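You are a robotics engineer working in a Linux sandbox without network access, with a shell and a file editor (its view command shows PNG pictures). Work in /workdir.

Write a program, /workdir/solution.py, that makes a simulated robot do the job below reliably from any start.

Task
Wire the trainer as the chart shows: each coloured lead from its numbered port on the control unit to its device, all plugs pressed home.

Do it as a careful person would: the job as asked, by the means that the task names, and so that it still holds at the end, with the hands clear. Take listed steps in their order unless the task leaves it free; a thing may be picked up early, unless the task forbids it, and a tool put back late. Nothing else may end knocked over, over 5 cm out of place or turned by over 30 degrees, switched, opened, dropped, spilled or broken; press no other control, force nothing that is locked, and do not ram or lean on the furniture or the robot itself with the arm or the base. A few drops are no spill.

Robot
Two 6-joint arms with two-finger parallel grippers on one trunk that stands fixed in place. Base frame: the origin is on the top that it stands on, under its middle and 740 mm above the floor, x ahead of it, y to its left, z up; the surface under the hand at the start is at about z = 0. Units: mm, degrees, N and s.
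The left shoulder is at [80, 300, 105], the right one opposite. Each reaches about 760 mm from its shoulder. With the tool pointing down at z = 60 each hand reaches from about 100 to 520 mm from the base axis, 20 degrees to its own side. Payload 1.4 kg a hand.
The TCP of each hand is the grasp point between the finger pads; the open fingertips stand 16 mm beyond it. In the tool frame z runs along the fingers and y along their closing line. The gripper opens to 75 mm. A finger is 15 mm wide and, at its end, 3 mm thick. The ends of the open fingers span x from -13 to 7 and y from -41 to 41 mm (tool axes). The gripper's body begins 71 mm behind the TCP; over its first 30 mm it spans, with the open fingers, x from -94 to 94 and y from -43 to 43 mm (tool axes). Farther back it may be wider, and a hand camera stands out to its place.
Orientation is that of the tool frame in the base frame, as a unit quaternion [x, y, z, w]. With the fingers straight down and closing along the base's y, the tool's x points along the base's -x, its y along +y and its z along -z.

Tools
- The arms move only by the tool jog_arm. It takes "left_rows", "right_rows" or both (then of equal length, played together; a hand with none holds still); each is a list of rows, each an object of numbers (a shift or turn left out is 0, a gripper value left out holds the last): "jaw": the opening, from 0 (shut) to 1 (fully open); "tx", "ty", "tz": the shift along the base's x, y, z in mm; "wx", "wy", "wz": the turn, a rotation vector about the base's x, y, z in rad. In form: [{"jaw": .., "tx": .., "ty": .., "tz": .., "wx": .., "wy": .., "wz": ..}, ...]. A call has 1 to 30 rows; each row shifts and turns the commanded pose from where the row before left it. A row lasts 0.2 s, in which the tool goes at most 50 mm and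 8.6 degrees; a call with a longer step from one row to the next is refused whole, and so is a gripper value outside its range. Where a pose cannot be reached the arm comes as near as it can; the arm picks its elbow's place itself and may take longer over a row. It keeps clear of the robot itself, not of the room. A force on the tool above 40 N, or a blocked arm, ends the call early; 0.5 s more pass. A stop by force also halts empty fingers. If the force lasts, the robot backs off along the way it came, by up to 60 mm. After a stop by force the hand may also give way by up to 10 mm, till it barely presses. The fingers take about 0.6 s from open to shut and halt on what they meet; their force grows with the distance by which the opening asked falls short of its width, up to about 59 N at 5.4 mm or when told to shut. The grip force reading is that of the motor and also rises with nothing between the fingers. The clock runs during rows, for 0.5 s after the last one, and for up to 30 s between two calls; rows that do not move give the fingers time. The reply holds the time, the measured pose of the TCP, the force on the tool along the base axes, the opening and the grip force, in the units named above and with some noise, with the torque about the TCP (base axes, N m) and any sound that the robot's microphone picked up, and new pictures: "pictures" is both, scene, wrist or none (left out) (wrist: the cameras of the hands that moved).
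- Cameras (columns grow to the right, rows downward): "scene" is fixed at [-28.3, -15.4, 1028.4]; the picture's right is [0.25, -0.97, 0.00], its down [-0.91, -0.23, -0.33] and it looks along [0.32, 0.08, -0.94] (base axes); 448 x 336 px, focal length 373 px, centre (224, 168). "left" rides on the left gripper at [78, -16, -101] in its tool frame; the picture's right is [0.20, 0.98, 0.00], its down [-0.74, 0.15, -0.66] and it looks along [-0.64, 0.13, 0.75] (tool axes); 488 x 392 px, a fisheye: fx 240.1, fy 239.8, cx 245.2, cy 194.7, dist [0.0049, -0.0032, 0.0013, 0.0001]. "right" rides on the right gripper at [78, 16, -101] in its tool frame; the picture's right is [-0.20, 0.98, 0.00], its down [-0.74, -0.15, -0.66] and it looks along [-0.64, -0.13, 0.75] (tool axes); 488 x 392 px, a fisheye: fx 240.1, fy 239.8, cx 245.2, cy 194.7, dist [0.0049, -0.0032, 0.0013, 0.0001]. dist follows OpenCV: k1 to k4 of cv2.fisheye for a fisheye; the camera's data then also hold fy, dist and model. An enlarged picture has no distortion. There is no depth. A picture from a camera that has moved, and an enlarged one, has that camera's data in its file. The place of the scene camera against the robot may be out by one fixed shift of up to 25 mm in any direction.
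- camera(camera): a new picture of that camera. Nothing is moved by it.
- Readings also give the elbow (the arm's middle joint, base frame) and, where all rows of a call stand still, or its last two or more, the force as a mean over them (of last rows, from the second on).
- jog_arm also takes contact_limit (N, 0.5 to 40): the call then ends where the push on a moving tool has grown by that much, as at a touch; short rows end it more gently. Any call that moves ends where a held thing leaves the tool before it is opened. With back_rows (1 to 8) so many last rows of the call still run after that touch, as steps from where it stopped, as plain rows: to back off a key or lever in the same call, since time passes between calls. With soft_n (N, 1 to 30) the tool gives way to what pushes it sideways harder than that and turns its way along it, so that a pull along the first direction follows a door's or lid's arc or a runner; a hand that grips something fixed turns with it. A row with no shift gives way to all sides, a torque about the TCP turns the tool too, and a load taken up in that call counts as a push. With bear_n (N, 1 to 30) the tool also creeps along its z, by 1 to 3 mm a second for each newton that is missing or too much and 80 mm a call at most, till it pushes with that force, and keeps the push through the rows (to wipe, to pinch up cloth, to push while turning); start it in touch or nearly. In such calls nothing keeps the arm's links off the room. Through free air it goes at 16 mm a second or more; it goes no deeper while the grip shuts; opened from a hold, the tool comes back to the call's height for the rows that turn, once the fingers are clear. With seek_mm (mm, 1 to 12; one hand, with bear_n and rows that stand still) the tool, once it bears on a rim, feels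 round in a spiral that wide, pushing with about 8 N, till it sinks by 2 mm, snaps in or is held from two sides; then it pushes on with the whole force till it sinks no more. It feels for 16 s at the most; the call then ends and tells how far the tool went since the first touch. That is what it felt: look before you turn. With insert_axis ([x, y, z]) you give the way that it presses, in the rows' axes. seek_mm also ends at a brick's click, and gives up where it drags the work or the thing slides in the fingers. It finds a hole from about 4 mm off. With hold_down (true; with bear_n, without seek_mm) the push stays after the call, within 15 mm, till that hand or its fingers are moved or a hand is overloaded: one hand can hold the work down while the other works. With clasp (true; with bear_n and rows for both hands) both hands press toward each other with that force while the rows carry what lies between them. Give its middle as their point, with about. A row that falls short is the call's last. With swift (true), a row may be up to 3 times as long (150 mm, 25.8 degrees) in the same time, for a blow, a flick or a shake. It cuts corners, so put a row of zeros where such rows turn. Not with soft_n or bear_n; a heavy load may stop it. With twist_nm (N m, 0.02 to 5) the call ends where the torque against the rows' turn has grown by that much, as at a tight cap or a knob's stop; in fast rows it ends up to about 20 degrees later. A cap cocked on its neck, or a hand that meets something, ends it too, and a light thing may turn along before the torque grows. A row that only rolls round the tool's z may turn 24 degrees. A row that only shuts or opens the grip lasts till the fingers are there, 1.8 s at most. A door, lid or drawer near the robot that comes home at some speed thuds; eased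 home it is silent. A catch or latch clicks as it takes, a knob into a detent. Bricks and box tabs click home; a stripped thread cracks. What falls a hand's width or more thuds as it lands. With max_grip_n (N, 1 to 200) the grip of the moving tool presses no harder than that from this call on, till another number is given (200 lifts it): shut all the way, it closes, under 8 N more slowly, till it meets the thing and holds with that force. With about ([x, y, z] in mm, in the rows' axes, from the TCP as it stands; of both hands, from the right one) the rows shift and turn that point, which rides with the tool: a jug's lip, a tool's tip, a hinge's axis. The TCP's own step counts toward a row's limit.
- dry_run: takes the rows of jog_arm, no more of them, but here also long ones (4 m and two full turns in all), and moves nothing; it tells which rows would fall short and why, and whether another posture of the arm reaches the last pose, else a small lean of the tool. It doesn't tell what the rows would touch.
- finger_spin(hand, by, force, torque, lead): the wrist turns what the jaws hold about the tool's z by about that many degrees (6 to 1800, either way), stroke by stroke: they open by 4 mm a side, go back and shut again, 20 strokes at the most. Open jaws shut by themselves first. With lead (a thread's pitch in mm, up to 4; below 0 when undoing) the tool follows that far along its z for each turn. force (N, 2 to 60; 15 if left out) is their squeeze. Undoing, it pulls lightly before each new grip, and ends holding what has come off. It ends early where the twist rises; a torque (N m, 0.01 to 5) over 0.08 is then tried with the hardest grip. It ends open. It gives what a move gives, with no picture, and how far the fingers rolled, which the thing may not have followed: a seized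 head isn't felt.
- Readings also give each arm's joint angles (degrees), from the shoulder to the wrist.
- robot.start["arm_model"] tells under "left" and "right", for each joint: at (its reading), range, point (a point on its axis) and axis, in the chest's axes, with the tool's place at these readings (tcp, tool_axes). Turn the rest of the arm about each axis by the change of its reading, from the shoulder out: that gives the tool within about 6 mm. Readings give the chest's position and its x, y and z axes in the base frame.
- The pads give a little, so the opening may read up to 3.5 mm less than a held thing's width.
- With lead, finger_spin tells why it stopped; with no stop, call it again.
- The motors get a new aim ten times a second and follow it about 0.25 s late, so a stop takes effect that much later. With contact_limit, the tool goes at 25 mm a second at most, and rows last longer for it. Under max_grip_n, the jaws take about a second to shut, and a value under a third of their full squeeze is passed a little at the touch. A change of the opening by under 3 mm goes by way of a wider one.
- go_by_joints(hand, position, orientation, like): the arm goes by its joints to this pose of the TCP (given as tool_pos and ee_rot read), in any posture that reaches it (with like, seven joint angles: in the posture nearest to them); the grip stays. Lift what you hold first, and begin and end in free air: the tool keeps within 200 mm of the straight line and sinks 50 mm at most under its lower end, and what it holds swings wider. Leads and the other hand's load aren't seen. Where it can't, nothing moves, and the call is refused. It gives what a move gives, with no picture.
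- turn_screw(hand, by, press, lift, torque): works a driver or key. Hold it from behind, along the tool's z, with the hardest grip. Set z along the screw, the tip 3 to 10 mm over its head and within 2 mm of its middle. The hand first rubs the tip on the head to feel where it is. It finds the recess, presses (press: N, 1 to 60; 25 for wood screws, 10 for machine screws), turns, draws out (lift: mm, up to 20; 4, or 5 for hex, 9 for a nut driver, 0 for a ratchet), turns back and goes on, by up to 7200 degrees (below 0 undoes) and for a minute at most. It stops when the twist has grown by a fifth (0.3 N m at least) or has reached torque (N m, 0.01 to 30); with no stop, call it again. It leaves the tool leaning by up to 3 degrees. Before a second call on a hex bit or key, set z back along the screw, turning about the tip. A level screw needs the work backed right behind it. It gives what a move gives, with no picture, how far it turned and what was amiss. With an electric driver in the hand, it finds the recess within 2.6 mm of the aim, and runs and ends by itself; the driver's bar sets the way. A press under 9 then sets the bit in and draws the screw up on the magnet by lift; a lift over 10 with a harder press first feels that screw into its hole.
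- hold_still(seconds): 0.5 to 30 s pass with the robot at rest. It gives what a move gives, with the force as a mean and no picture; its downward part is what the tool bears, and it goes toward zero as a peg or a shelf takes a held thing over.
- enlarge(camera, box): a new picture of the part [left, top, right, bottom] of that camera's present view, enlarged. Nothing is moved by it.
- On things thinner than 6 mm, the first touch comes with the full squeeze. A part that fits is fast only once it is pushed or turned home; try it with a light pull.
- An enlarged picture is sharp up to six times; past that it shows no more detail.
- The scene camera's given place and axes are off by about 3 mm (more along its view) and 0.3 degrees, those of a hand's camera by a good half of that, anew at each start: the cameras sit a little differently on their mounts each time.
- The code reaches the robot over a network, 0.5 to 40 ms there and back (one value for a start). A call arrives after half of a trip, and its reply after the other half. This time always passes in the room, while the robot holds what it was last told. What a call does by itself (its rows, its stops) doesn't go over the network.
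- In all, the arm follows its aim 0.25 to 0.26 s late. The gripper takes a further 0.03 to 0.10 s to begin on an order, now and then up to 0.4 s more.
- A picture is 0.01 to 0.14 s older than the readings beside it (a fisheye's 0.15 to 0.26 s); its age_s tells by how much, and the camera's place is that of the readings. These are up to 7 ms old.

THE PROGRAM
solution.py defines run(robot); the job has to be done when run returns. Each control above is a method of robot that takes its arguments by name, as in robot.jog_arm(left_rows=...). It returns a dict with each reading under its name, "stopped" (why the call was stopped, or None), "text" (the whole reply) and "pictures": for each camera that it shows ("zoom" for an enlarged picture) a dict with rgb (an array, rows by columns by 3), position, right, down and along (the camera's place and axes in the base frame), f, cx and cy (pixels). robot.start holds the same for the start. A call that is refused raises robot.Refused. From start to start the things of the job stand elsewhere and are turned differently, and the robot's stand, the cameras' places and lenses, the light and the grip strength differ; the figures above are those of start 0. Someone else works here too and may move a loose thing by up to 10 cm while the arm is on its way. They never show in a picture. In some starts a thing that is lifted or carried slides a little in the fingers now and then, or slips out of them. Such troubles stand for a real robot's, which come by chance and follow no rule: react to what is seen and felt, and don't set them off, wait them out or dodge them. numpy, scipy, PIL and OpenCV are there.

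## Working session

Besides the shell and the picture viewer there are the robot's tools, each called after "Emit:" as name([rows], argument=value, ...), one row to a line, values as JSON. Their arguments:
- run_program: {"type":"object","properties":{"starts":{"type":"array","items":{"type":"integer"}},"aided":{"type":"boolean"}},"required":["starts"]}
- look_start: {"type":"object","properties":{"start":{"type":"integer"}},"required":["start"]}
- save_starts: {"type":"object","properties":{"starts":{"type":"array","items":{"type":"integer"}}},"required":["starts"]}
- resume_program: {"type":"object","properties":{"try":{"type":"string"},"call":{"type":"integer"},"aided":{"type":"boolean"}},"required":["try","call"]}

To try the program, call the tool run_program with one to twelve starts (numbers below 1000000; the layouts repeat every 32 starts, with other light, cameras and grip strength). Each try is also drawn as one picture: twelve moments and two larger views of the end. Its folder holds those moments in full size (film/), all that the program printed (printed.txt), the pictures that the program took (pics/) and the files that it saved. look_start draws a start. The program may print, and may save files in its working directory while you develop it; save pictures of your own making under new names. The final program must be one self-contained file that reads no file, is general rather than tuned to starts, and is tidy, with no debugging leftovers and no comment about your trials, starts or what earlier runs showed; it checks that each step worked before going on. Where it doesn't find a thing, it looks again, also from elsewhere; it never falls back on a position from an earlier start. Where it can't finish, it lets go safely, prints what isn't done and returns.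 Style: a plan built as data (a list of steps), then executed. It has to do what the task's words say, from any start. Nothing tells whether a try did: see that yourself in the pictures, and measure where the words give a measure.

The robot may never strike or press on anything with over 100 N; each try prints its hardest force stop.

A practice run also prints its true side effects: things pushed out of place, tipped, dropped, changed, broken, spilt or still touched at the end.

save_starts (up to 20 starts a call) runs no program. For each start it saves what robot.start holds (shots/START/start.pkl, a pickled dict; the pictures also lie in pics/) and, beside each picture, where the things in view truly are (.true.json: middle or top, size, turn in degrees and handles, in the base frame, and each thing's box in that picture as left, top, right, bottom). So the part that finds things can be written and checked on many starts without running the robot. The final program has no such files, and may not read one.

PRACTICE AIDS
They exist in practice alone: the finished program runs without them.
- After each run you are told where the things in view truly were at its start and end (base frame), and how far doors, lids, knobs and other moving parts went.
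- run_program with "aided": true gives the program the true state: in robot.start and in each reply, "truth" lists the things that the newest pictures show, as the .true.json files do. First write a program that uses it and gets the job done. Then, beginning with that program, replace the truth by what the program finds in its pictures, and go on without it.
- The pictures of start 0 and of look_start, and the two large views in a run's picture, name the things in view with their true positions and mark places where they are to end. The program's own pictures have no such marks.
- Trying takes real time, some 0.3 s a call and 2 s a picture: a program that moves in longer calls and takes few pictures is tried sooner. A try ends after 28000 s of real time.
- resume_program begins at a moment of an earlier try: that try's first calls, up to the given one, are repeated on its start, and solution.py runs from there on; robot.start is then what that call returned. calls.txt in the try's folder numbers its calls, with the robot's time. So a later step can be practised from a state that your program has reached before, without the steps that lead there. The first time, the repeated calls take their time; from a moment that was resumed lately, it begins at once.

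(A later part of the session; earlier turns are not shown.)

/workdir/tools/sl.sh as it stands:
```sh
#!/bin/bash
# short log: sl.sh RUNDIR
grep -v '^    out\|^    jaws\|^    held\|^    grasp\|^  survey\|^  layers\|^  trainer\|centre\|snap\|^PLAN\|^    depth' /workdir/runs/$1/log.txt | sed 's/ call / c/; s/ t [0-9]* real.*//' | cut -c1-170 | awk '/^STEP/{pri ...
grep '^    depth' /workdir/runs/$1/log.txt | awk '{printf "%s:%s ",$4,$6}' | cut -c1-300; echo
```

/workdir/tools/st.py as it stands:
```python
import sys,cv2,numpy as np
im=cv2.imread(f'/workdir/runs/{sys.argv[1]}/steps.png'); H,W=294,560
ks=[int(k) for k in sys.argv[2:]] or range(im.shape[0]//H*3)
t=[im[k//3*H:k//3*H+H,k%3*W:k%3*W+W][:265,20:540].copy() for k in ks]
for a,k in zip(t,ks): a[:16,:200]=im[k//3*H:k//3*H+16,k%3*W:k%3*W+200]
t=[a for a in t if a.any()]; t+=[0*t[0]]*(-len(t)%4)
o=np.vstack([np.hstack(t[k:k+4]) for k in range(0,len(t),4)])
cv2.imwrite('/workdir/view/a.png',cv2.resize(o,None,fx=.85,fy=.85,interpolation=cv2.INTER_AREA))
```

Emit:
run_program(starts=[0,1,5,19])

```text
start 0: the program ran to its end; ended at 1320 s after 1237 calls; force stops 0; side effects: none; picture: runs/037_start0/film.png
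truly, at the start (base frame, mm): red patch lead middle [268.0, 76.0, 5.0]; red plug middle [379.0, 145.0, 8.0], turned -76.0 degrees; red plug middle [385.0, 65.0, 8.0], turned -76.0 degrees; yellow patch lead middle [293.0, -268.0, 3.0]; yellow plug middle [386.0, -184.0, 8.0], turned -67.0 degrees; yellow plug middle [417.0, -258.0, 8.0], turned -66.0 degrees; blue patch lead middle [253.0, 217.0, 3.0]; blue plug middle [365.0, 271.0, 8.0], turned -83.0 degrees; blue plug middle [376.0, 192.0, 8.0], turned -83.0 degrees; green patch lead middle [265.0, -31.0, 4.0]; green plug middle [384.0, -62.0, 8.0], turned -123.0 degrees; green plug middle [343.0, -131.0, 8.0], turned -126.0 degrees; yellow block middle [405.0, -465.0, 13.0], turned -69.0 degrees; red block middle [305.0, -475.0, 13.0], turned -99.0 degrees; upper arm link middle [392.0, -627.0, 162.0], turned to 0.0 degrees (shut 0.0, open 90.0); arm turret middle [392.0, -627.0, 61.0], turned to -0.0 degrees (shut -30.0, open 90.0)
truly, at the end (base frame, mm): red patch lead middle [329.0, -10.0, 14.0]; red plug middle [430.0, 114.0, 34.0], turned -89.0 degrees; red plug middle [430.0, -130.0, 34.0], turned -90.0 degrees; yellow patch lead middle [332.0, 194.0, 17.0]; yellow plug middle [430.0, 325.0, 34.0], turned -90.0 degrees; yellow plug middle [430.0, 68.0, 34.0], turned -90.0 degrees; blue patch lead middle [331.0, -108.0, 19.0]; blue plug middle [429.0, 21.0, 34.0], turned -87.0 degrees; blue plug middle [430.0, -235.0, 33.0], turned -90.0 degrees; green patch lead middle [344.0, 87.0, 19.0]; green plug middle [430.0, 220.0, 34.0], turned -90.0 degrees; green plug middle [430.0, -24.0, 34.0], turned -90.0 degrees; red block middle [305.0, -475.0, 13.0], turned -99.0 degrees; upper arm link middle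 [392.0, -627.0, 162.0], turned to 0.0 degrees (shut 0.0, open 90.0); yellow block middle [405.0, -465.0, 13.0], turned -69.0 degrees; arm turret middle [392.0, -627.0, 61.0], turned to -0.0 degrees (shut -30.0, open 90.0)
truly, parts that move: upper arm link turns from 0 (shut) to 90 (open) degrees: 0 at the start, 0 to 0 on the way, 0 at the end; arm turret turns from -30 (shut) to 90 (open) degrees: -0 at the start, -0 to -0 on the way, -0 at the end; forearm link turns from 0 (shut) to 90 (open) degrees: -0 at the start, -0 to -0 on the way, -0 at the end; suction wrist turns from 0 (shut) to 120 (open) degrees: 0 at the start, 0 to 0 on the way, 0 at the end
Trying anew: another lead lies in the way of the red plug.
Trying anew: another lead lies in the way of the red plug.
Trying anew: the lead is caught and holds the hand back.
Trying anew: the lead is caught and holds the hand back.
Trying anew: another lead lies in the way of the red plug.
Trying anew: the left arm was stopped: out of reach.
All leads are wired as the chart shows.
steps 25 pics 702

start 1: the program ran to its end; ended at 1030 s after 956 calls; force stops 0; side effects: none; picture: runs/037_start1/film.png
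truly, at the start (base frame, mm): red patch lead middle [211.0, -62.0, 4.0]; red plug middle [306.0, 13.0, 8.0], turned -72.0 degrees; red plug middle [339.0, -56.0, 8.0], turned -69.0 degrees; yellow patch lead middle [231.0, -283.0, 3.0]; yellow plug middle [356.0, -278.0, 8.0], turned -107.0 degrees; yellow plug middle [333.0, -355.0, 8.0], turned -107.0 degrees; blue patch lead middle [224.0, 198.0, 3.0]; blue plug middle [337.0, 250.0, 8.0], turned -84.0 degrees; blue plug middle [345.0, 171.0, 8.0], turned -84.0 degrees; green patch lead middle [285.0, -47.0, 4.0]; green plug middle [410.0, -45.0, 8.0], turned -108.0 degrees; green plug middle [385.0, -121.0, 8.0], turned -109.0 degrees; yellow block middle [405.0, -565.0, 13.0], turned -69.0 degrees; red block middle [305.0, -575.0, 13.0], turned -99.0 degrees; wiring chart middle [634.0, -44.0, 188.0], turned -90.0 degrees; upper arm link middle [392.0, -727.0, 162.0], turned to 0.0 degrees (shut 0.0, open 90.0)
truly, at the end (base frame, mm): red patch lead middle [330.0, -102.0, 13.0]; red plug middle [430.0, 14.0, 34.0], turned -90.0 degrees; red plug middle [430.0, -230.0, 34.0], turned -90.0 degrees; yellow patch lead middle [330.0, 102.0, 17.0]; yellow plug middle [429.0, 224.0, 34.0], turned -87.0 degrees; yellow plug middle [429.0, -31.0, 34.0], turned -94.0 degrees; blue patch lead middle [331.0, -203.0, 15.0]; blue plug middle [430.0, -78.0, 34.0], turned -89.0 degrees; blue plug middle [430.0, -335.0, 34.0], turned -89.0 degrees; green patch lead middle [329.0, 0.0, 14.0]; green plug middle [430.0, 120.0, 34.0], turned -90.0 degrees; green plug middle [430.0, -124.0, 34.0], turned -90.0 degrees; red block middle [305.0, -575.0, 13.0], turned -99.0 degrees; yellow block middle [405.0, -565.0, 13.0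], turned -69.0 degrees; forearm link middle [393.0, -728.0, 267.0], turned to -0.0 degrees (shut 0.0, open 90.0); upper arm link middle [392.0, -727.0, 162.0], turned to 0.0 degrees (shut 0.0, open 90.0)
truly, parts that move: upper arm link turns from 0 (shut) to 90 (open) degrees: 0 at the start, 0 to 0 on the way, 0 at the end; forearm link turns from 0 (shut) to 90 (open) degrees: -0 at the start, -0 to -0 on the way, -0 at the end; arm turret turns from -30 (shut) to 90 (open) degrees: -0 at the start, -0 to -0 on the way, -0 at the end
Trying anew: another lead lies in the way of the blue plug.
All leads are wired as the chart shows.
steps 16 pics 526

start 5: the program ran to its end; ended at 1149 s after 1055 calls; force stops 0; side effects: none; picture: runs/037_start5/film.png
truly, at the start (base frame, mm): red patch lead middle [268.0, 11.0, 3.0]; red plug middle [392.0, 27.0, 8.0], turned -100.0 degrees; red plug middle [376.0, -51.0, 8.0], turned -103.0 degrees; yellow patch lead middle [274.0, -290.0, 4.0]; yellow plug middle [388.0, -334.0, 8.0], turned -127.0 degrees; yellow plug middle [338.0, -397.0, 8.0], turned -131.0 degrees; blue patch lead middle [225.0, 94.0, 4.0]; blue plug middle [347.0, 153.0, 8.0], turned -73.0 degrees; blue plug middle [336.0, 68.0, 8.0], turned -76.0 degrees; green patch lead middle [306.0, -223.0, 4.0]; green plug middle [404.0, -149.0, 8.0], turned -71.0 degrees; green plug middle [433.0, -224.0, 8.0], turned -73.0 degrees; wiring chart middle [680.0, -82.0, 188.0], turned -88.0 degrees; yellow block middle [455.0, -615.0, 13.0], turned -69.0 degrees; red block middle [355.0, -625.0, 13.0], turned -99.0 degrees
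truly, at the end (base frame, mm): red patch lead middle [379.0, -158.0, 14.0]; red plug middle [480.0, -36.0, 34.0], turned -90.0 degrees; red plug middle [480.0, -280.0, 34.0], turned -90.0 degrees; yellow patch lead middle [381.0, 50.0, 18.0]; yellow plug middle [480.0, 175.0, 34.0], turned -90.0 degrees; yellow plug middle [480.0, -82.0, 34.0], turned -39.0 degrees; blue patch lead middle [381.0, -259.0, 18.0]; blue plug middle [480.0, -128.0, 34.0], turned -134.0 degrees; blue plug middle [480.0, -385.0, 34.0], turned -90.0 degrees; green patch lead middle [378.0, -54.0, 16.0]; green plug middle [480.0, 70.0, 34.0], turned -90.0 degrees; green plug middle [480.0, -174.0, 34.0], turned -90.0 degrees; red block middle [355.0, -625.0, 13.0], turned -99.0 degrees; yellow block middle [455.0, -615.0, 13.0], turned -69.0 degrees; forearm link middle [443.0, -778.0, 267.0], turned to -0.0 degrees (shut 0.0, open 90.0); upper arm link middle [442.0, -777.0, 162.0], turned to 0.0 degrees (shut 0.0, open 90.0)
truly, parts that move: forearm link turns from 0 (shut) to 90 (open) degrees: -0 at the start, -0 to -0 on the way, -0 at the end; upper arm link turns from 0 (shut) to 90 (open) degrees: 0 at the start, 0 to 0 on the way, 0 at the end; arm turret turns from -30 (shut) to 90 (open) degrees: -0 at the start, -0 to -0 on the way, -0 at the end; suction wrist turns from 0 (shut) to 120 (open) degrees: 0 at the start, 0 to 0 on the way, 0 at the end
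Trying anew: the pin does not find socket COLOUR.
All leads are wired as the chart shows.
steps 19 pics 572

start 19: the program ran to its end; ended at 1172 s after 1023 calls; force stops 0; side effects: none; picture: runs/037_start19/film.png
truly, at the start (base frame, mm): red patch lead middle [273.0, 78.0, 4.0]; red plug middle [397.0, 75.0, 8.0], turned -110.0 degrees; red plug middle [371.0, 0.0, 8.0], turned -113.0 degrees; yellow patch lead middle [285.0, -342.0, 3.0]; yellow plug middle [398.0, -290.0, 8.0], turned -84.0 degrees; yellow plug middle [406.0, -370.0, 8.0], turned -84.0 degrees; blue patch lead middle [205.0, 129.0, 3.0]; blue plug middle [285.0, 225.0, 8.0], turned -59.0 degrees; blue plug middle [326.0, 156.0, 8.0], turned -59.0 degrees; green patch lead middle [235.0, -93.0, 3.0]; green plug middle [356.0, -64.0, 8.0], turned -95.0 degrees; green plug middle [349.0, -144.0, 8.0], turned -95.0 degrees; yellow block middle [405.0, -565.0, 13.0], turned -69.0 degrees; red block middle [305.0, -575.0, 13.0], turned -99.0 degrees; wiring chart middle [632.0, -55.0, 188.0], turned -90.0 degrees; upper arm link middle [392.0, -727.0, 162.0], turned to 0.0 degrees (shut 0.0, open 90.0)
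truly, at the end (base frame, mm): red patch lead middle [328.0, -108.0, 15.0]; red plug middle [430.0, 14.0, 34.0], turned -89.0 degrees; red plug middle [430.0, -230.0, 34.0], turned -91.0 degrees; yellow patch lead middle [331.0, 95.0, 16.0]; yellow plug middle [430.0, 225.0, 34.0], turned -90.0 degrees; yellow plug middle [430.0, -32.0, 34.0], turned -90.0 degrees; blue patch lead middle [332.0, -206.0, 17.0]; blue plug middle [430.0, -78.0, 34.0], turned -90.0 degrees; blue plug middle [430.0, -335.0, 34.0], turned -90.0 degrees; green patch lead middle [329.0, -3.0, 14.0]; green plug middle [430.0, 120.0, 34.0], turned -90.0 degrees; green plug middle [430.0, -124.0, 34.0], turned -90.0 degrees; red block middle [305.0, -575.0, 13.0], turned -99.0 degrees; yellow block middle [405.0, -565.0, 13.0], turned -69.0 degrees; forearm link middle [393.0, -728.0, 267.0], turned to -0.0 degrees (shut 0.0, open 90.0); upper arm link middle [392.0, -727.0, 162.0], turned to 0.0 degrees (shut 0.0, open 90.0)
truly, parts that move: upper arm link turns from 0 (shut) to 90 (open) degrees: 0 at the start, 0 to 0 on the way, 0 at the end; forearm link turns from 0 (shut) to 90 (open) degrees: -0 at the start, -0 to -0 on the way, -0 at the end; suction wrist turns from 0 (shut) to 120 (open) degrees: 0 at the start, 0 to 0 on the way, 0 at the end; arm turret turns from -30 (shut) to 90 (open) degrees: -0 at the start, -0 to -0 on the way, -0 at the end
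Trying anew: the fingers shut on 19.6 mm, which is not the lead alone.
Trying anew: the fingers shut on 19.6 mm, which is not the lead alone.
All leads are wired as the chart shows.
steps 21 pics 544
```

```bash
cd /workdir; for s in 0 1 5 19; do echo == $s; tools/sl.sh 037_start$s; done; grep -A22 'STEP.*y2\|STEP.*yBE' runs/037_start1/log.txt | grep 'STEP\|held\|heard' | cut -c1-150
```

```text
== 0
1 L:gl(-70,60,0) c41 p31 | 2 R:g4 c88 p55 | 3 R:rr(-140,-210,0) c142 p85 | 4 R:rMO c188 p107 | 5 L:br(-140,-120,0) c247 p140 | 6 L:b3 c294 p164 | 7 R:br(-140,-210,0) c351 p195 | 8 L:gCO c393 p216 | 9 R:yl(-70,-120,0) c458 p253 | 10 R:bVA c502 p276 | 11 L:yl(-105,90,0) c561 p308 | 12 L:yl(-70,60,0) c606 p331 | 13 R:r1 c649 p354
    IN THE WAY 654
  TROUBLE 654 another lead lies in the way of the red plug
 | 14 R:r1 c671 p371
    IN THE WAY 675
  TROUBLE 675 another lead lies in the way of the red plug
 | 15 R:rl(-70,30,0)(-42, 35, pc692
  TROUBLE 713 the lead is caught and holds the hand back
 | 16 L:yl(-70,120,0)(-42, 35, pc730 | 17 R:y2 c776 p427
  TROUBLE 799 the lead is caught and holds the hand back
 | 18 L:rl(-70,60,0)(-42, 0, pc816
    IN THE WAY 820
  TROUBLE 820 another lead lies in the way of the red plug
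 | 19 L:yBE c836 p461 | 20 L:r1 c919 p507 | 21 L:y2 c971 p535
   SHORT 972  as far as the arm can: row 10 (row 10: the arm would meet the robot's body; short by 13.0 mm and 4.0 degrees) [211.5, 210.9, 111.8] [226.0, -422.4, 241.7]
  TROUBLE 972 the left arm was stopped: out of reach
 | 22 L:y2 c986 p544 | 23 R:bVA! c1075 p597
   STOP 1091 stopped in row 8 (right hand): the arm was blocked; the commanded pose is now the measured one
   STOP 1095 stopped in row 9 (right hand): the arm was blocked; the commanded pose is now the measured one
 | 24 L:gCO! c1140 p640 | 25 R:g4! c1190 p673
END calls 1237 t 1319.8 pics 702 real 1888
BEAM:10.1 COLOUR:8.5 1:10.2 2:9.9 3:9.4 4:7.8 MOTOR:10.2 VALVE:6.3 COLOUR:8.9 4:8.1 VALVE:6.4 BEAM:10.1 COLOUR:8.4 1:10.5 2:10.2 3:9.5 4:7.9 MOTOR:10.0 VALVE:10.1 COLOUR:8.7 4:8.1 BEAM:10.3 COLOUR:10.3 1:10.4 2:10.1 3:9.5 4:7.9 MOTOR:10.2 VALVE:9.9 4:8.3 BEAM:10.0 COLOUR:10.1 1:10.5 2:10.2 3:9.6 4:1

== 1
1 R:rr(-140,-210,0) c41 p31 | 2 L:br(-175,210,0) c86 p53 | 3 L:gCO c128 p74 | 4 R:rr(-70,-150,0) c186 p106 | 5 R:r1 c225 p126 | 6 R:g4 c291 p162 | 7 R:yl(-70,0,0) c345 p191 | 8 L:yBE c389 p213 | 9 L:y2 c504 p278 | 10 R:rMO c585 p325 | 11 L:br(-70,120,0) c640 p354
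    IN THE WAY 645
  TROUBLE 645 another lead lies in the way of the blue plug
 | 12 L:br(-70,120,0)(-42, 35, pc659 | 13 L:bl(-105,210,0) c700 p387 | 14 R:br(-105,-90,0) c739 p407 | 15 R:b3 c786 p430 | 16 R:bVA c843 p460
END calls 956 t 1029.7 pics 526 real 1522
BEAM:9.9 COLOUR:9.9 1:10.4 2:9.6 4:10.2 BEAM:10.1 COLOUR:10.1 1:10.4 2:9.7 3:10.3 4:10.0 MOTOR:10.2 VALVE:10.3 

== 5
1 R:gr(-70,-300,0) c42 p32 | 2 R:yl(-175,-210,0) c86 p55 | 3 R:yr(-105,-270,0) c129 p78 | 4 R:gl(-175,30,0) c173 p103 | 5 R:rMO c221 p129 | 6 R:r1 c282 p162 | 7 R:yl(-70,0,0) c342 p196 | 8 L:br(-175,90,0) c389 p219 | 9 R:yr(-70,-60,0) c432 p242 | 10 L:yBE c476 p265 | 11 L:y2 c537 p297 | 12 R:g4 c594 p327 | 13 R:gl(-105,0,0) c648 p356 | 14 L:bl(-105,180,0) c689 p377 | 15 R:br(-175,-150,0) c730 p398 | 16 R:b3 c775 p420 | 17 R:bVA c833 p451 | 18 R:gCO c892 p483
  TROUBLE 973 the pin does not find socket COLOUR
 | 19 L:gCO c987 p533
END calls 1055 t 1148.4 pics 572 real 1645
BEAM:10.4 COLOUR:10.4 1:10.3 2:10.1 3:10.0 4:10.1 MOTOR:10.0 VALVE:10.1 

== 19
1 L:br(-175,150,0) c41 p31 | 2 R:rMO c83 p54 | 3 R:rl(-140,-120,0) c143 p86 | 4 L:bl(-140,270,0) c191 p111 | 5 L:br(-175,210,0) c230 p130
  TROUBLE 243 the fingers shut on 19.6 mm, which is not the lead alone
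 | 6 L:br(-175,210,0) c257 p144
  TROUBLE 270 the fingers shut on 19.6 mm, which is not the lead alone
 | 7 L:br(-175,210,0)(-42, 35, pc284 | 8 R:g4 c324 p176 | 9 L:bl(-140,300,0) c378 p206 | 10 L:gCO c418 p227 | 11 R:r1 c471 p255 | 12 R:yl(-70,0,0) c524 p283 | 13 R:yr(-105,-90,0) c570 p305 | 14 L:yl(-70,120,0) c613 p327 | 15 R:y2 c659 p350 | 16 L:yBE c716 p381 | 17 L:bl(-70,300,0) c770 p409 | 18 L:br(-140,60,0) c810 p430 | 19 R:br(-140,-150,0) c853 p452 | 20 R:b3 c897 p473 | 21 R:bVA c951 p502
END calls 1023 t 1171.6 pics 544 real 1605
BEAM:10.0 COLOUR:10.1 1:10.2 2:9.9 3:10.3 4:10.0 MOTOR:10.4 VALVE:10.5 

STEP 8 L:yBE call 389 pic 213 t 459 real 703
    held 404 tip [-74.    0.8  34.4] ypr [6.4 2.4 1. ] in hand [-6.1 -0.3 14.4] -0.2 sh 0.46 w 13.9 F285/0.82
    held 414 tip [-27.6 281.   33.7] ypr [-0.5  0.1  0. ] in hand [-6.2 -0.3 14.5] -0.3 sh 0.44 w 13.9 F46/0.82
    held 419 tip [  1.3 278.7  31.8] ypr [-0.5 -0.9  0.3] in hand [-9.2  0.  18.4] -1.4 sh 0.48 w 13.9 F42/0.88
    held 424 tip [ -1.5 278.9  33.4] ypr [-0.2  0.   0.1] in hand [-9.4 -0.  18.8] -1.4 sh 0.45 w 13.9 F46/0.90
    held 429 tip [  4.1 278.3  35.3] ypr [-0.9 -0.1 -0.6] in hand [-8.8 -0.3 18. ] -1.2 sh 0.49 w 13.9 F46/0.92
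    held 434 tip [ -1.5 279.   33.7] ypr [-0.4  0.2 -0.5] in hand [-8.9 -0.3 18.1] -1.1 sh 0.44 w 13.9 F42/0.89
    held 439 tip [  3.6 278.6  33.6] ypr [-1.1 -0.   0.1] in hand [-8.2 -0.7 17.2] -1.1 sh 0.43 w 13.9 F37/0.97
    held 444 tip [ -1.9 278.6  33.6] ypr [-1.2  0.2  0. ] in hand [-8.8 -0.8 17.8] -1.0 sh 0.35 w 13.9 F34/0.92
    held 449 tip [  4.6 279.2  35.1] ypr [-0.1 -0.2 -0.9] in hand [-8.8 -0.8 17.9] -0.9 sh 0.44 w 13.9 F35/1.00
    held 454 tip [ -1.5 279.5  33.1] ypr [-0.1 -0.3  0.4] in hand [-9.  -0.8 18.1] -1.0 sh 0.40 w 13.9 F31/0.97
    held 459 tip [  3.6 278.8  35.8] ypr [-0.2 -0.1 -0.7] in hand [-8.6 -0.9 17.7] -1.0 sh 0.44 w 13.9 F35/0.90
    held 464 tip [ -1.3 279.4  34.1] ypr [-0.4 -0.2 -0.1] in hand [-8.9 -0.8 18. ] -1.0 sh 0.51 w 13.9 F31/0.97
    held 469 tip [  3.5 277.7  33.5] ypr [-0.5  0.3  0.4] in hand [-7.9 -1.1 16.8] -0.8 sh 0.34 w 13.9 F36/0.90
    held 474 tip [  0.4 281.4  33.6] ypr [ 0.8 -0.2 -0.6] in hand [-8.5 -0.9 17.5] -0.9 sh 0.49 w 13.9 F27/0.82
    held 479 tip [  1.7 279.5  34.9] ypr [-0.5  0.2 -0.2] in hand [-7.  -1.4 15.7] -0.8 sh 0.41 w 13.9 F34/0.97
    480 ['heard: snap']
    held 483 tip [ 12.8 278.   33.5] ypr [-0.7 -0.7 -1. ] in hand [-8.6 -1.  17.8] -0.4 sh 0.43 w 13.9 F33/0.94
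STEP 9 L:y2 call 504 pic 278 t 575 real 901
    held 518 tip [-186.3  -38.6   33.8] ypr [-90.6   9.6  -0.2] in hand [-8.  -0.7 16.9] 1.4 sh 0.41 w 13.9 F265/0.95
    held 526 tip [-27.1  26.8  33.4] ypr [-1.4  0.2  0. ] in hand [-8.7 -1.  18. ] 1.3 sh 0.36 w 13.9 F222/0.84
    held 531 tip [-4.1 23.1 32.9] ypr [-0.7  0.1  0. ] in hand [-8.7 -1.1 18.1] 1.3 sh 0.41 w 13.9 F215/0.83
    held 536 tip [ 3.3 20.7 33.7] ypr [-0.6  0.  -0.1] in hand [-8.7 -1.2 18.1] 1.3 sh 0.48 w 13.9 F225/0.85
    held 541 tip [-2.6 22.9 32.4] ypr [-0.3  0.1  0.2] in hand [-8.3 -1.3 17.5] 1.4 sh 0.41 w 13.9 F214/0.85
    held 546 tip [ 1.5 23.5 33. ] ypr [-0.8  0.2  0.3] in hand [-8.3 -1.4 17.6] 1.4 sh 0.40 w 13.9 F212/0.85
    547 ['heard: snap']
    held 550 tip [10.4 20.4 33.9] ypr [-1.  -0.6 -1.1] in hand [-8.4 -1.4 17.7] 1.4 sh 0.49 w 13.9 F203/0.85
STEP 10 R:rMO call 585 pic 325 t 664 real 1032
```

```bash
cd /workdir; grep 'STEP\|heard\|layers\|TROUBLE' runs/037_start0/log.txt | sed 's/ call .*//; s/  */ /g' | tr '\n' ' ' | sed 's/STEP/\n/g'; echo; awk '/^STEP (2|8|10|23|24|25) /{p=1;print;next} /^STEP/{p=0} p&&/held|heard|STOP/' runs/037_start0/log.txt | cut -c1-140; python3 tools/st.py 037_start0 0 1 2 3 4 5 6 7 8 9 10 11 12 15 16 17 19 20 22 25
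```

```text
 layers r<g:-1 g<r:-1 
 1 L:gl(-70,60,0)  layers g<r:-1 
 2 R:g4  120 ['heard: snap']  layers g<r:-1 
 3 R:rr(-140,-210,0)  layers g<r:0 
 4 R:rMO  225 ['heard: snap']  layers g<r:0 
 5 L:br(-140,-120,0)  layers r<b:-1 g<r:0 
 6 L:b3  328 ['heard: snap']  layers r<b:0 g<r:0 g<b:1 
 7 R:br(-140,-210,0)  layers r<b:1 g<r:0 g<b:1 
 8 L:gCO  433 ['heard: snap']  layers r<b:1 r<g:-1 g<b:1 
 9 R:yl(-70,-120,0)  layers r<y:1 r<b:1 r<g:-1 b<y:1 g<b:1 
 10 R:bVA  536 ['heard: snap']  layers r<y:1 r<b:1 r<g:-1 y<b:1 b<y:1 
 11 L:yl(-105,90,0)  layers r<y:-1 r<b:1 r<g:-1 y<r:-1 g<y:1 
 12 L:yl(-70,60,0)  layers r<y:0 r<b:1 r<g:-1 y<r:-1 g<y:1 
 13 R:r1  TROUBLE 654 another lead lies in the way of the red plug  layers r<y:0 r<b:1 r<g:-1 y<r:-1 g<y:1 
 14 R:r1  TROUBLE 675 another lead lies in the way of the red plug  layers r<y:0 r<b:1 r<g:-1 y<r:-1 g<y:1 
 15 R:rl(-70,30,0)(-42, 35, 0)  TROUBLE 713 the lead is caught and holds the hand back  layers r<y:1 r<b:1 r<g:-1 g<y:1 
 16 L:yl(-70,120,0)(-42, 35, 0)  layers r<y:0 r<b:1 r<g:-1 g<y:1 
 17 R:y2  TROUBLE 799 the lead is caught and holds the hand back  layers r<y:0 r<b:1 r<g:-1 g<y:1 
 18 L:rl(-70,60,0)(-42, 0, 0)  TROUBLE 820 another lead lies in the way of the red plug  layers r<y:0 r<b:1 r<g:-1 g<y:1 
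 19 L:yBE  895 ['heard: snap']  layers r<b:1 r<g:-1 
 20 L:r1  951 ['heard: snap']  layers  
 21 L:y2  TROUBLE 972 the left arm was stopped: out of reach  layers  
 22 L:y2  1025 ['heard: snap']  layers  
 23 R:bVA!  layers  
 24 L:gCO!  layers  
 25 R:g4!  layers  
STEP 2 R:g4 call 88 pic 55 t 113 real 199
    held 101 tip [ -97.3 -159.7   38.9] ypr [-45.5   0.3  -0.3] in hand [-2.   0.1 19.4] -0.5 sh 0.93 w 13.7 F226/0.93
    held 109 tip [-28.1 -71.3  33.2] ypr [-0.2  0.4 -0.3] in hand [-2.   0.1 19.4] -0.6 sh 0.85 w 13.7 F378/0.89
    held 114 tip [ -4.6 -69.4  34.8] ypr [0.3 0.2 0.4] in hand [-1.2  0.4 18.3] -0.4 sh 0.80 w 13.7 F385/0.87
    held 119 tip [  2.5 -68.9  34. ] ypr [ 0.1  0.3 -0.2] in hand [-1.9  0.2 19.2] -0.5 sh 0.85 w 13.7 F379/0.87
    120 ['heard: snap']
    held 123 tip [  9.1 -68.9  34.1] ypr [-0.2 -0.1  0.4] in hand [-1.8  0.2 19.1] -0.4 sh 0.92 w 13.7 F381/0.87
STEP 8 L:gCO call 393 pic 216 t 439 real 668
    held 413 tip [-69.   57.2  38.3] ypr [23.3 -0.1 -0.2] in hand [-4.5 -0.1 16.1] -1.0 sh 0.85 w 14.1 F265/0.82
    held 422 tip [-24.9 174.5  34.6] ypr [-0.3  0.3 -0.4] in hand [-4.7 -0.1 16.3] -1.1 sh 0.81 w 14.1 F313/0.82
    held 427 tip [ -1.7 175.4  34.9] ypr [-0.  -0.1 -0. ] in hand [-4.3 -0.1 15.8] -0.9 sh 0.85 w 14.1 F326/0.87
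    held 432 tip [  1.9 175.2  33.9] ypr [-0.3  0.  -0.1] in hand [-4.2 -0.1 15.7] -1.0 sh 0.85 w 14.1 F312/0.84
    433 ['heard: snap']
    held 436 tip [  9.5 175.2  34.2] ypr [ 0.  -1.2 -0.4] in hand [-4.2 -0.1 15.6] -0.9 sh 0.86 w 14.1 F290/0.82
STEP 10 R:bVA call 502 pic 276 t 547 real 837
    held 516 tip [-138.2 -208.1   36.6] ypr [-43.8   0.8  -1.1] in hand [-6.   0.2 16. ] -0.3 sh 0.87 w 14.1 F64/1.00
    held 525 tip [ -28.4 -280.3   33.1] ypr [ 0.2  0.2 -0.1] in hand [-5.9  0.1 16. ] -0.3 sh 0.84 w 14.1 F76/0.99
    held 530 tip [  -2.8 -279.3   33.9] ypr [ 0.3  0.2 -0. ] in hand [-6.   0.1 16. ] -0.3 sh 0.83 w 14.1 F63/0.97
    held 535 tip [   2.4 -279.5   33.9] ypr [ 0.4 -0.1 -0.3] in hand [-5.8  0.2 15.8] -0.3 sh 0.87 w 14.1 F61/0.94
    536 ['heard: snap']
    held 539 tip [   9.4 -279.5   34. ] ypr [ 0.4 -0.9  0.2] in hand [-5.8  0.3 15.8] -0.2 sh 0.84 w 14.1 F51/0.98
STEP 23 R:bVA! call 1075 pic 597 t 1152 real 1708
    held 1086 tip [   4.1 -279.9   34.3] ypr [-0.4 -0.2  0.5] in hand [-1.5  0.3 16.8] -0.4 sh 0.90 w 13.7 F55/1.00
    held 1090 tip [   8.5 -280.    34.3] ypr [-0.3 -0.6  1.4] in hand [-1.4  0.2 16.8] -0.2 sh 0.94 w 13.7 F51/0.91
   STOP 1091 stopped in row 8 (right hand): the arm was blocked; the commanded pose is now the measured one
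    held 1094 tip [   8.5 -280.    34.2] ypr [-0.2 -0.4  1.9] in hand [-1.4  0.2 16.8] -0.1 sh 0.97 w 13.7 F63/0.95
   STOP 1095 stopped in row 9 (right hand): the arm was blocked; the commanded pose is now the measured one
    held 1098 tip [   8.2 -280.    34.3] ypr [-0.3 -0.7  1.9] in hand [-1.3  0.2 16.7] 0.0 sh 0.97 w 13.7 F61/0.97
STEP 24 L:gCO! call 1140 pic 640 t 1218 real 1785
    held 1150 tip [  8.1 175.   33.9] ypr [-0.  -0.2 -0.9] in hand [-1.1 -0.1 20.2] -0.2 sh 0.88 w 13.7 F146/0.85
    held 1154 tip [  9.6 175.   34.1] ypr [ 0.6 -0.4 -1.1] in hand [-0.9 -0.2 20.1] -0.0 sh 0.89 w 13.7 F135/0.82
STEP 25 R:g4! call 1190 pic 673 t 1269 real 1838
    held 1202 tip [  6.6 -69.   34. ] ypr [0.4 0.5 0.9] in hand [-1.9  0.2 17.1] 0.3 sh 0.93 w 13.7 F212/0.96
    held 1206 tip [  9.1 -69.   34.1] ypr [-0.1  0.2  1.4] in hand [-1.9  0.2 17. ] 0.4 sh 0.87 w 13.7 F205/0.94
```

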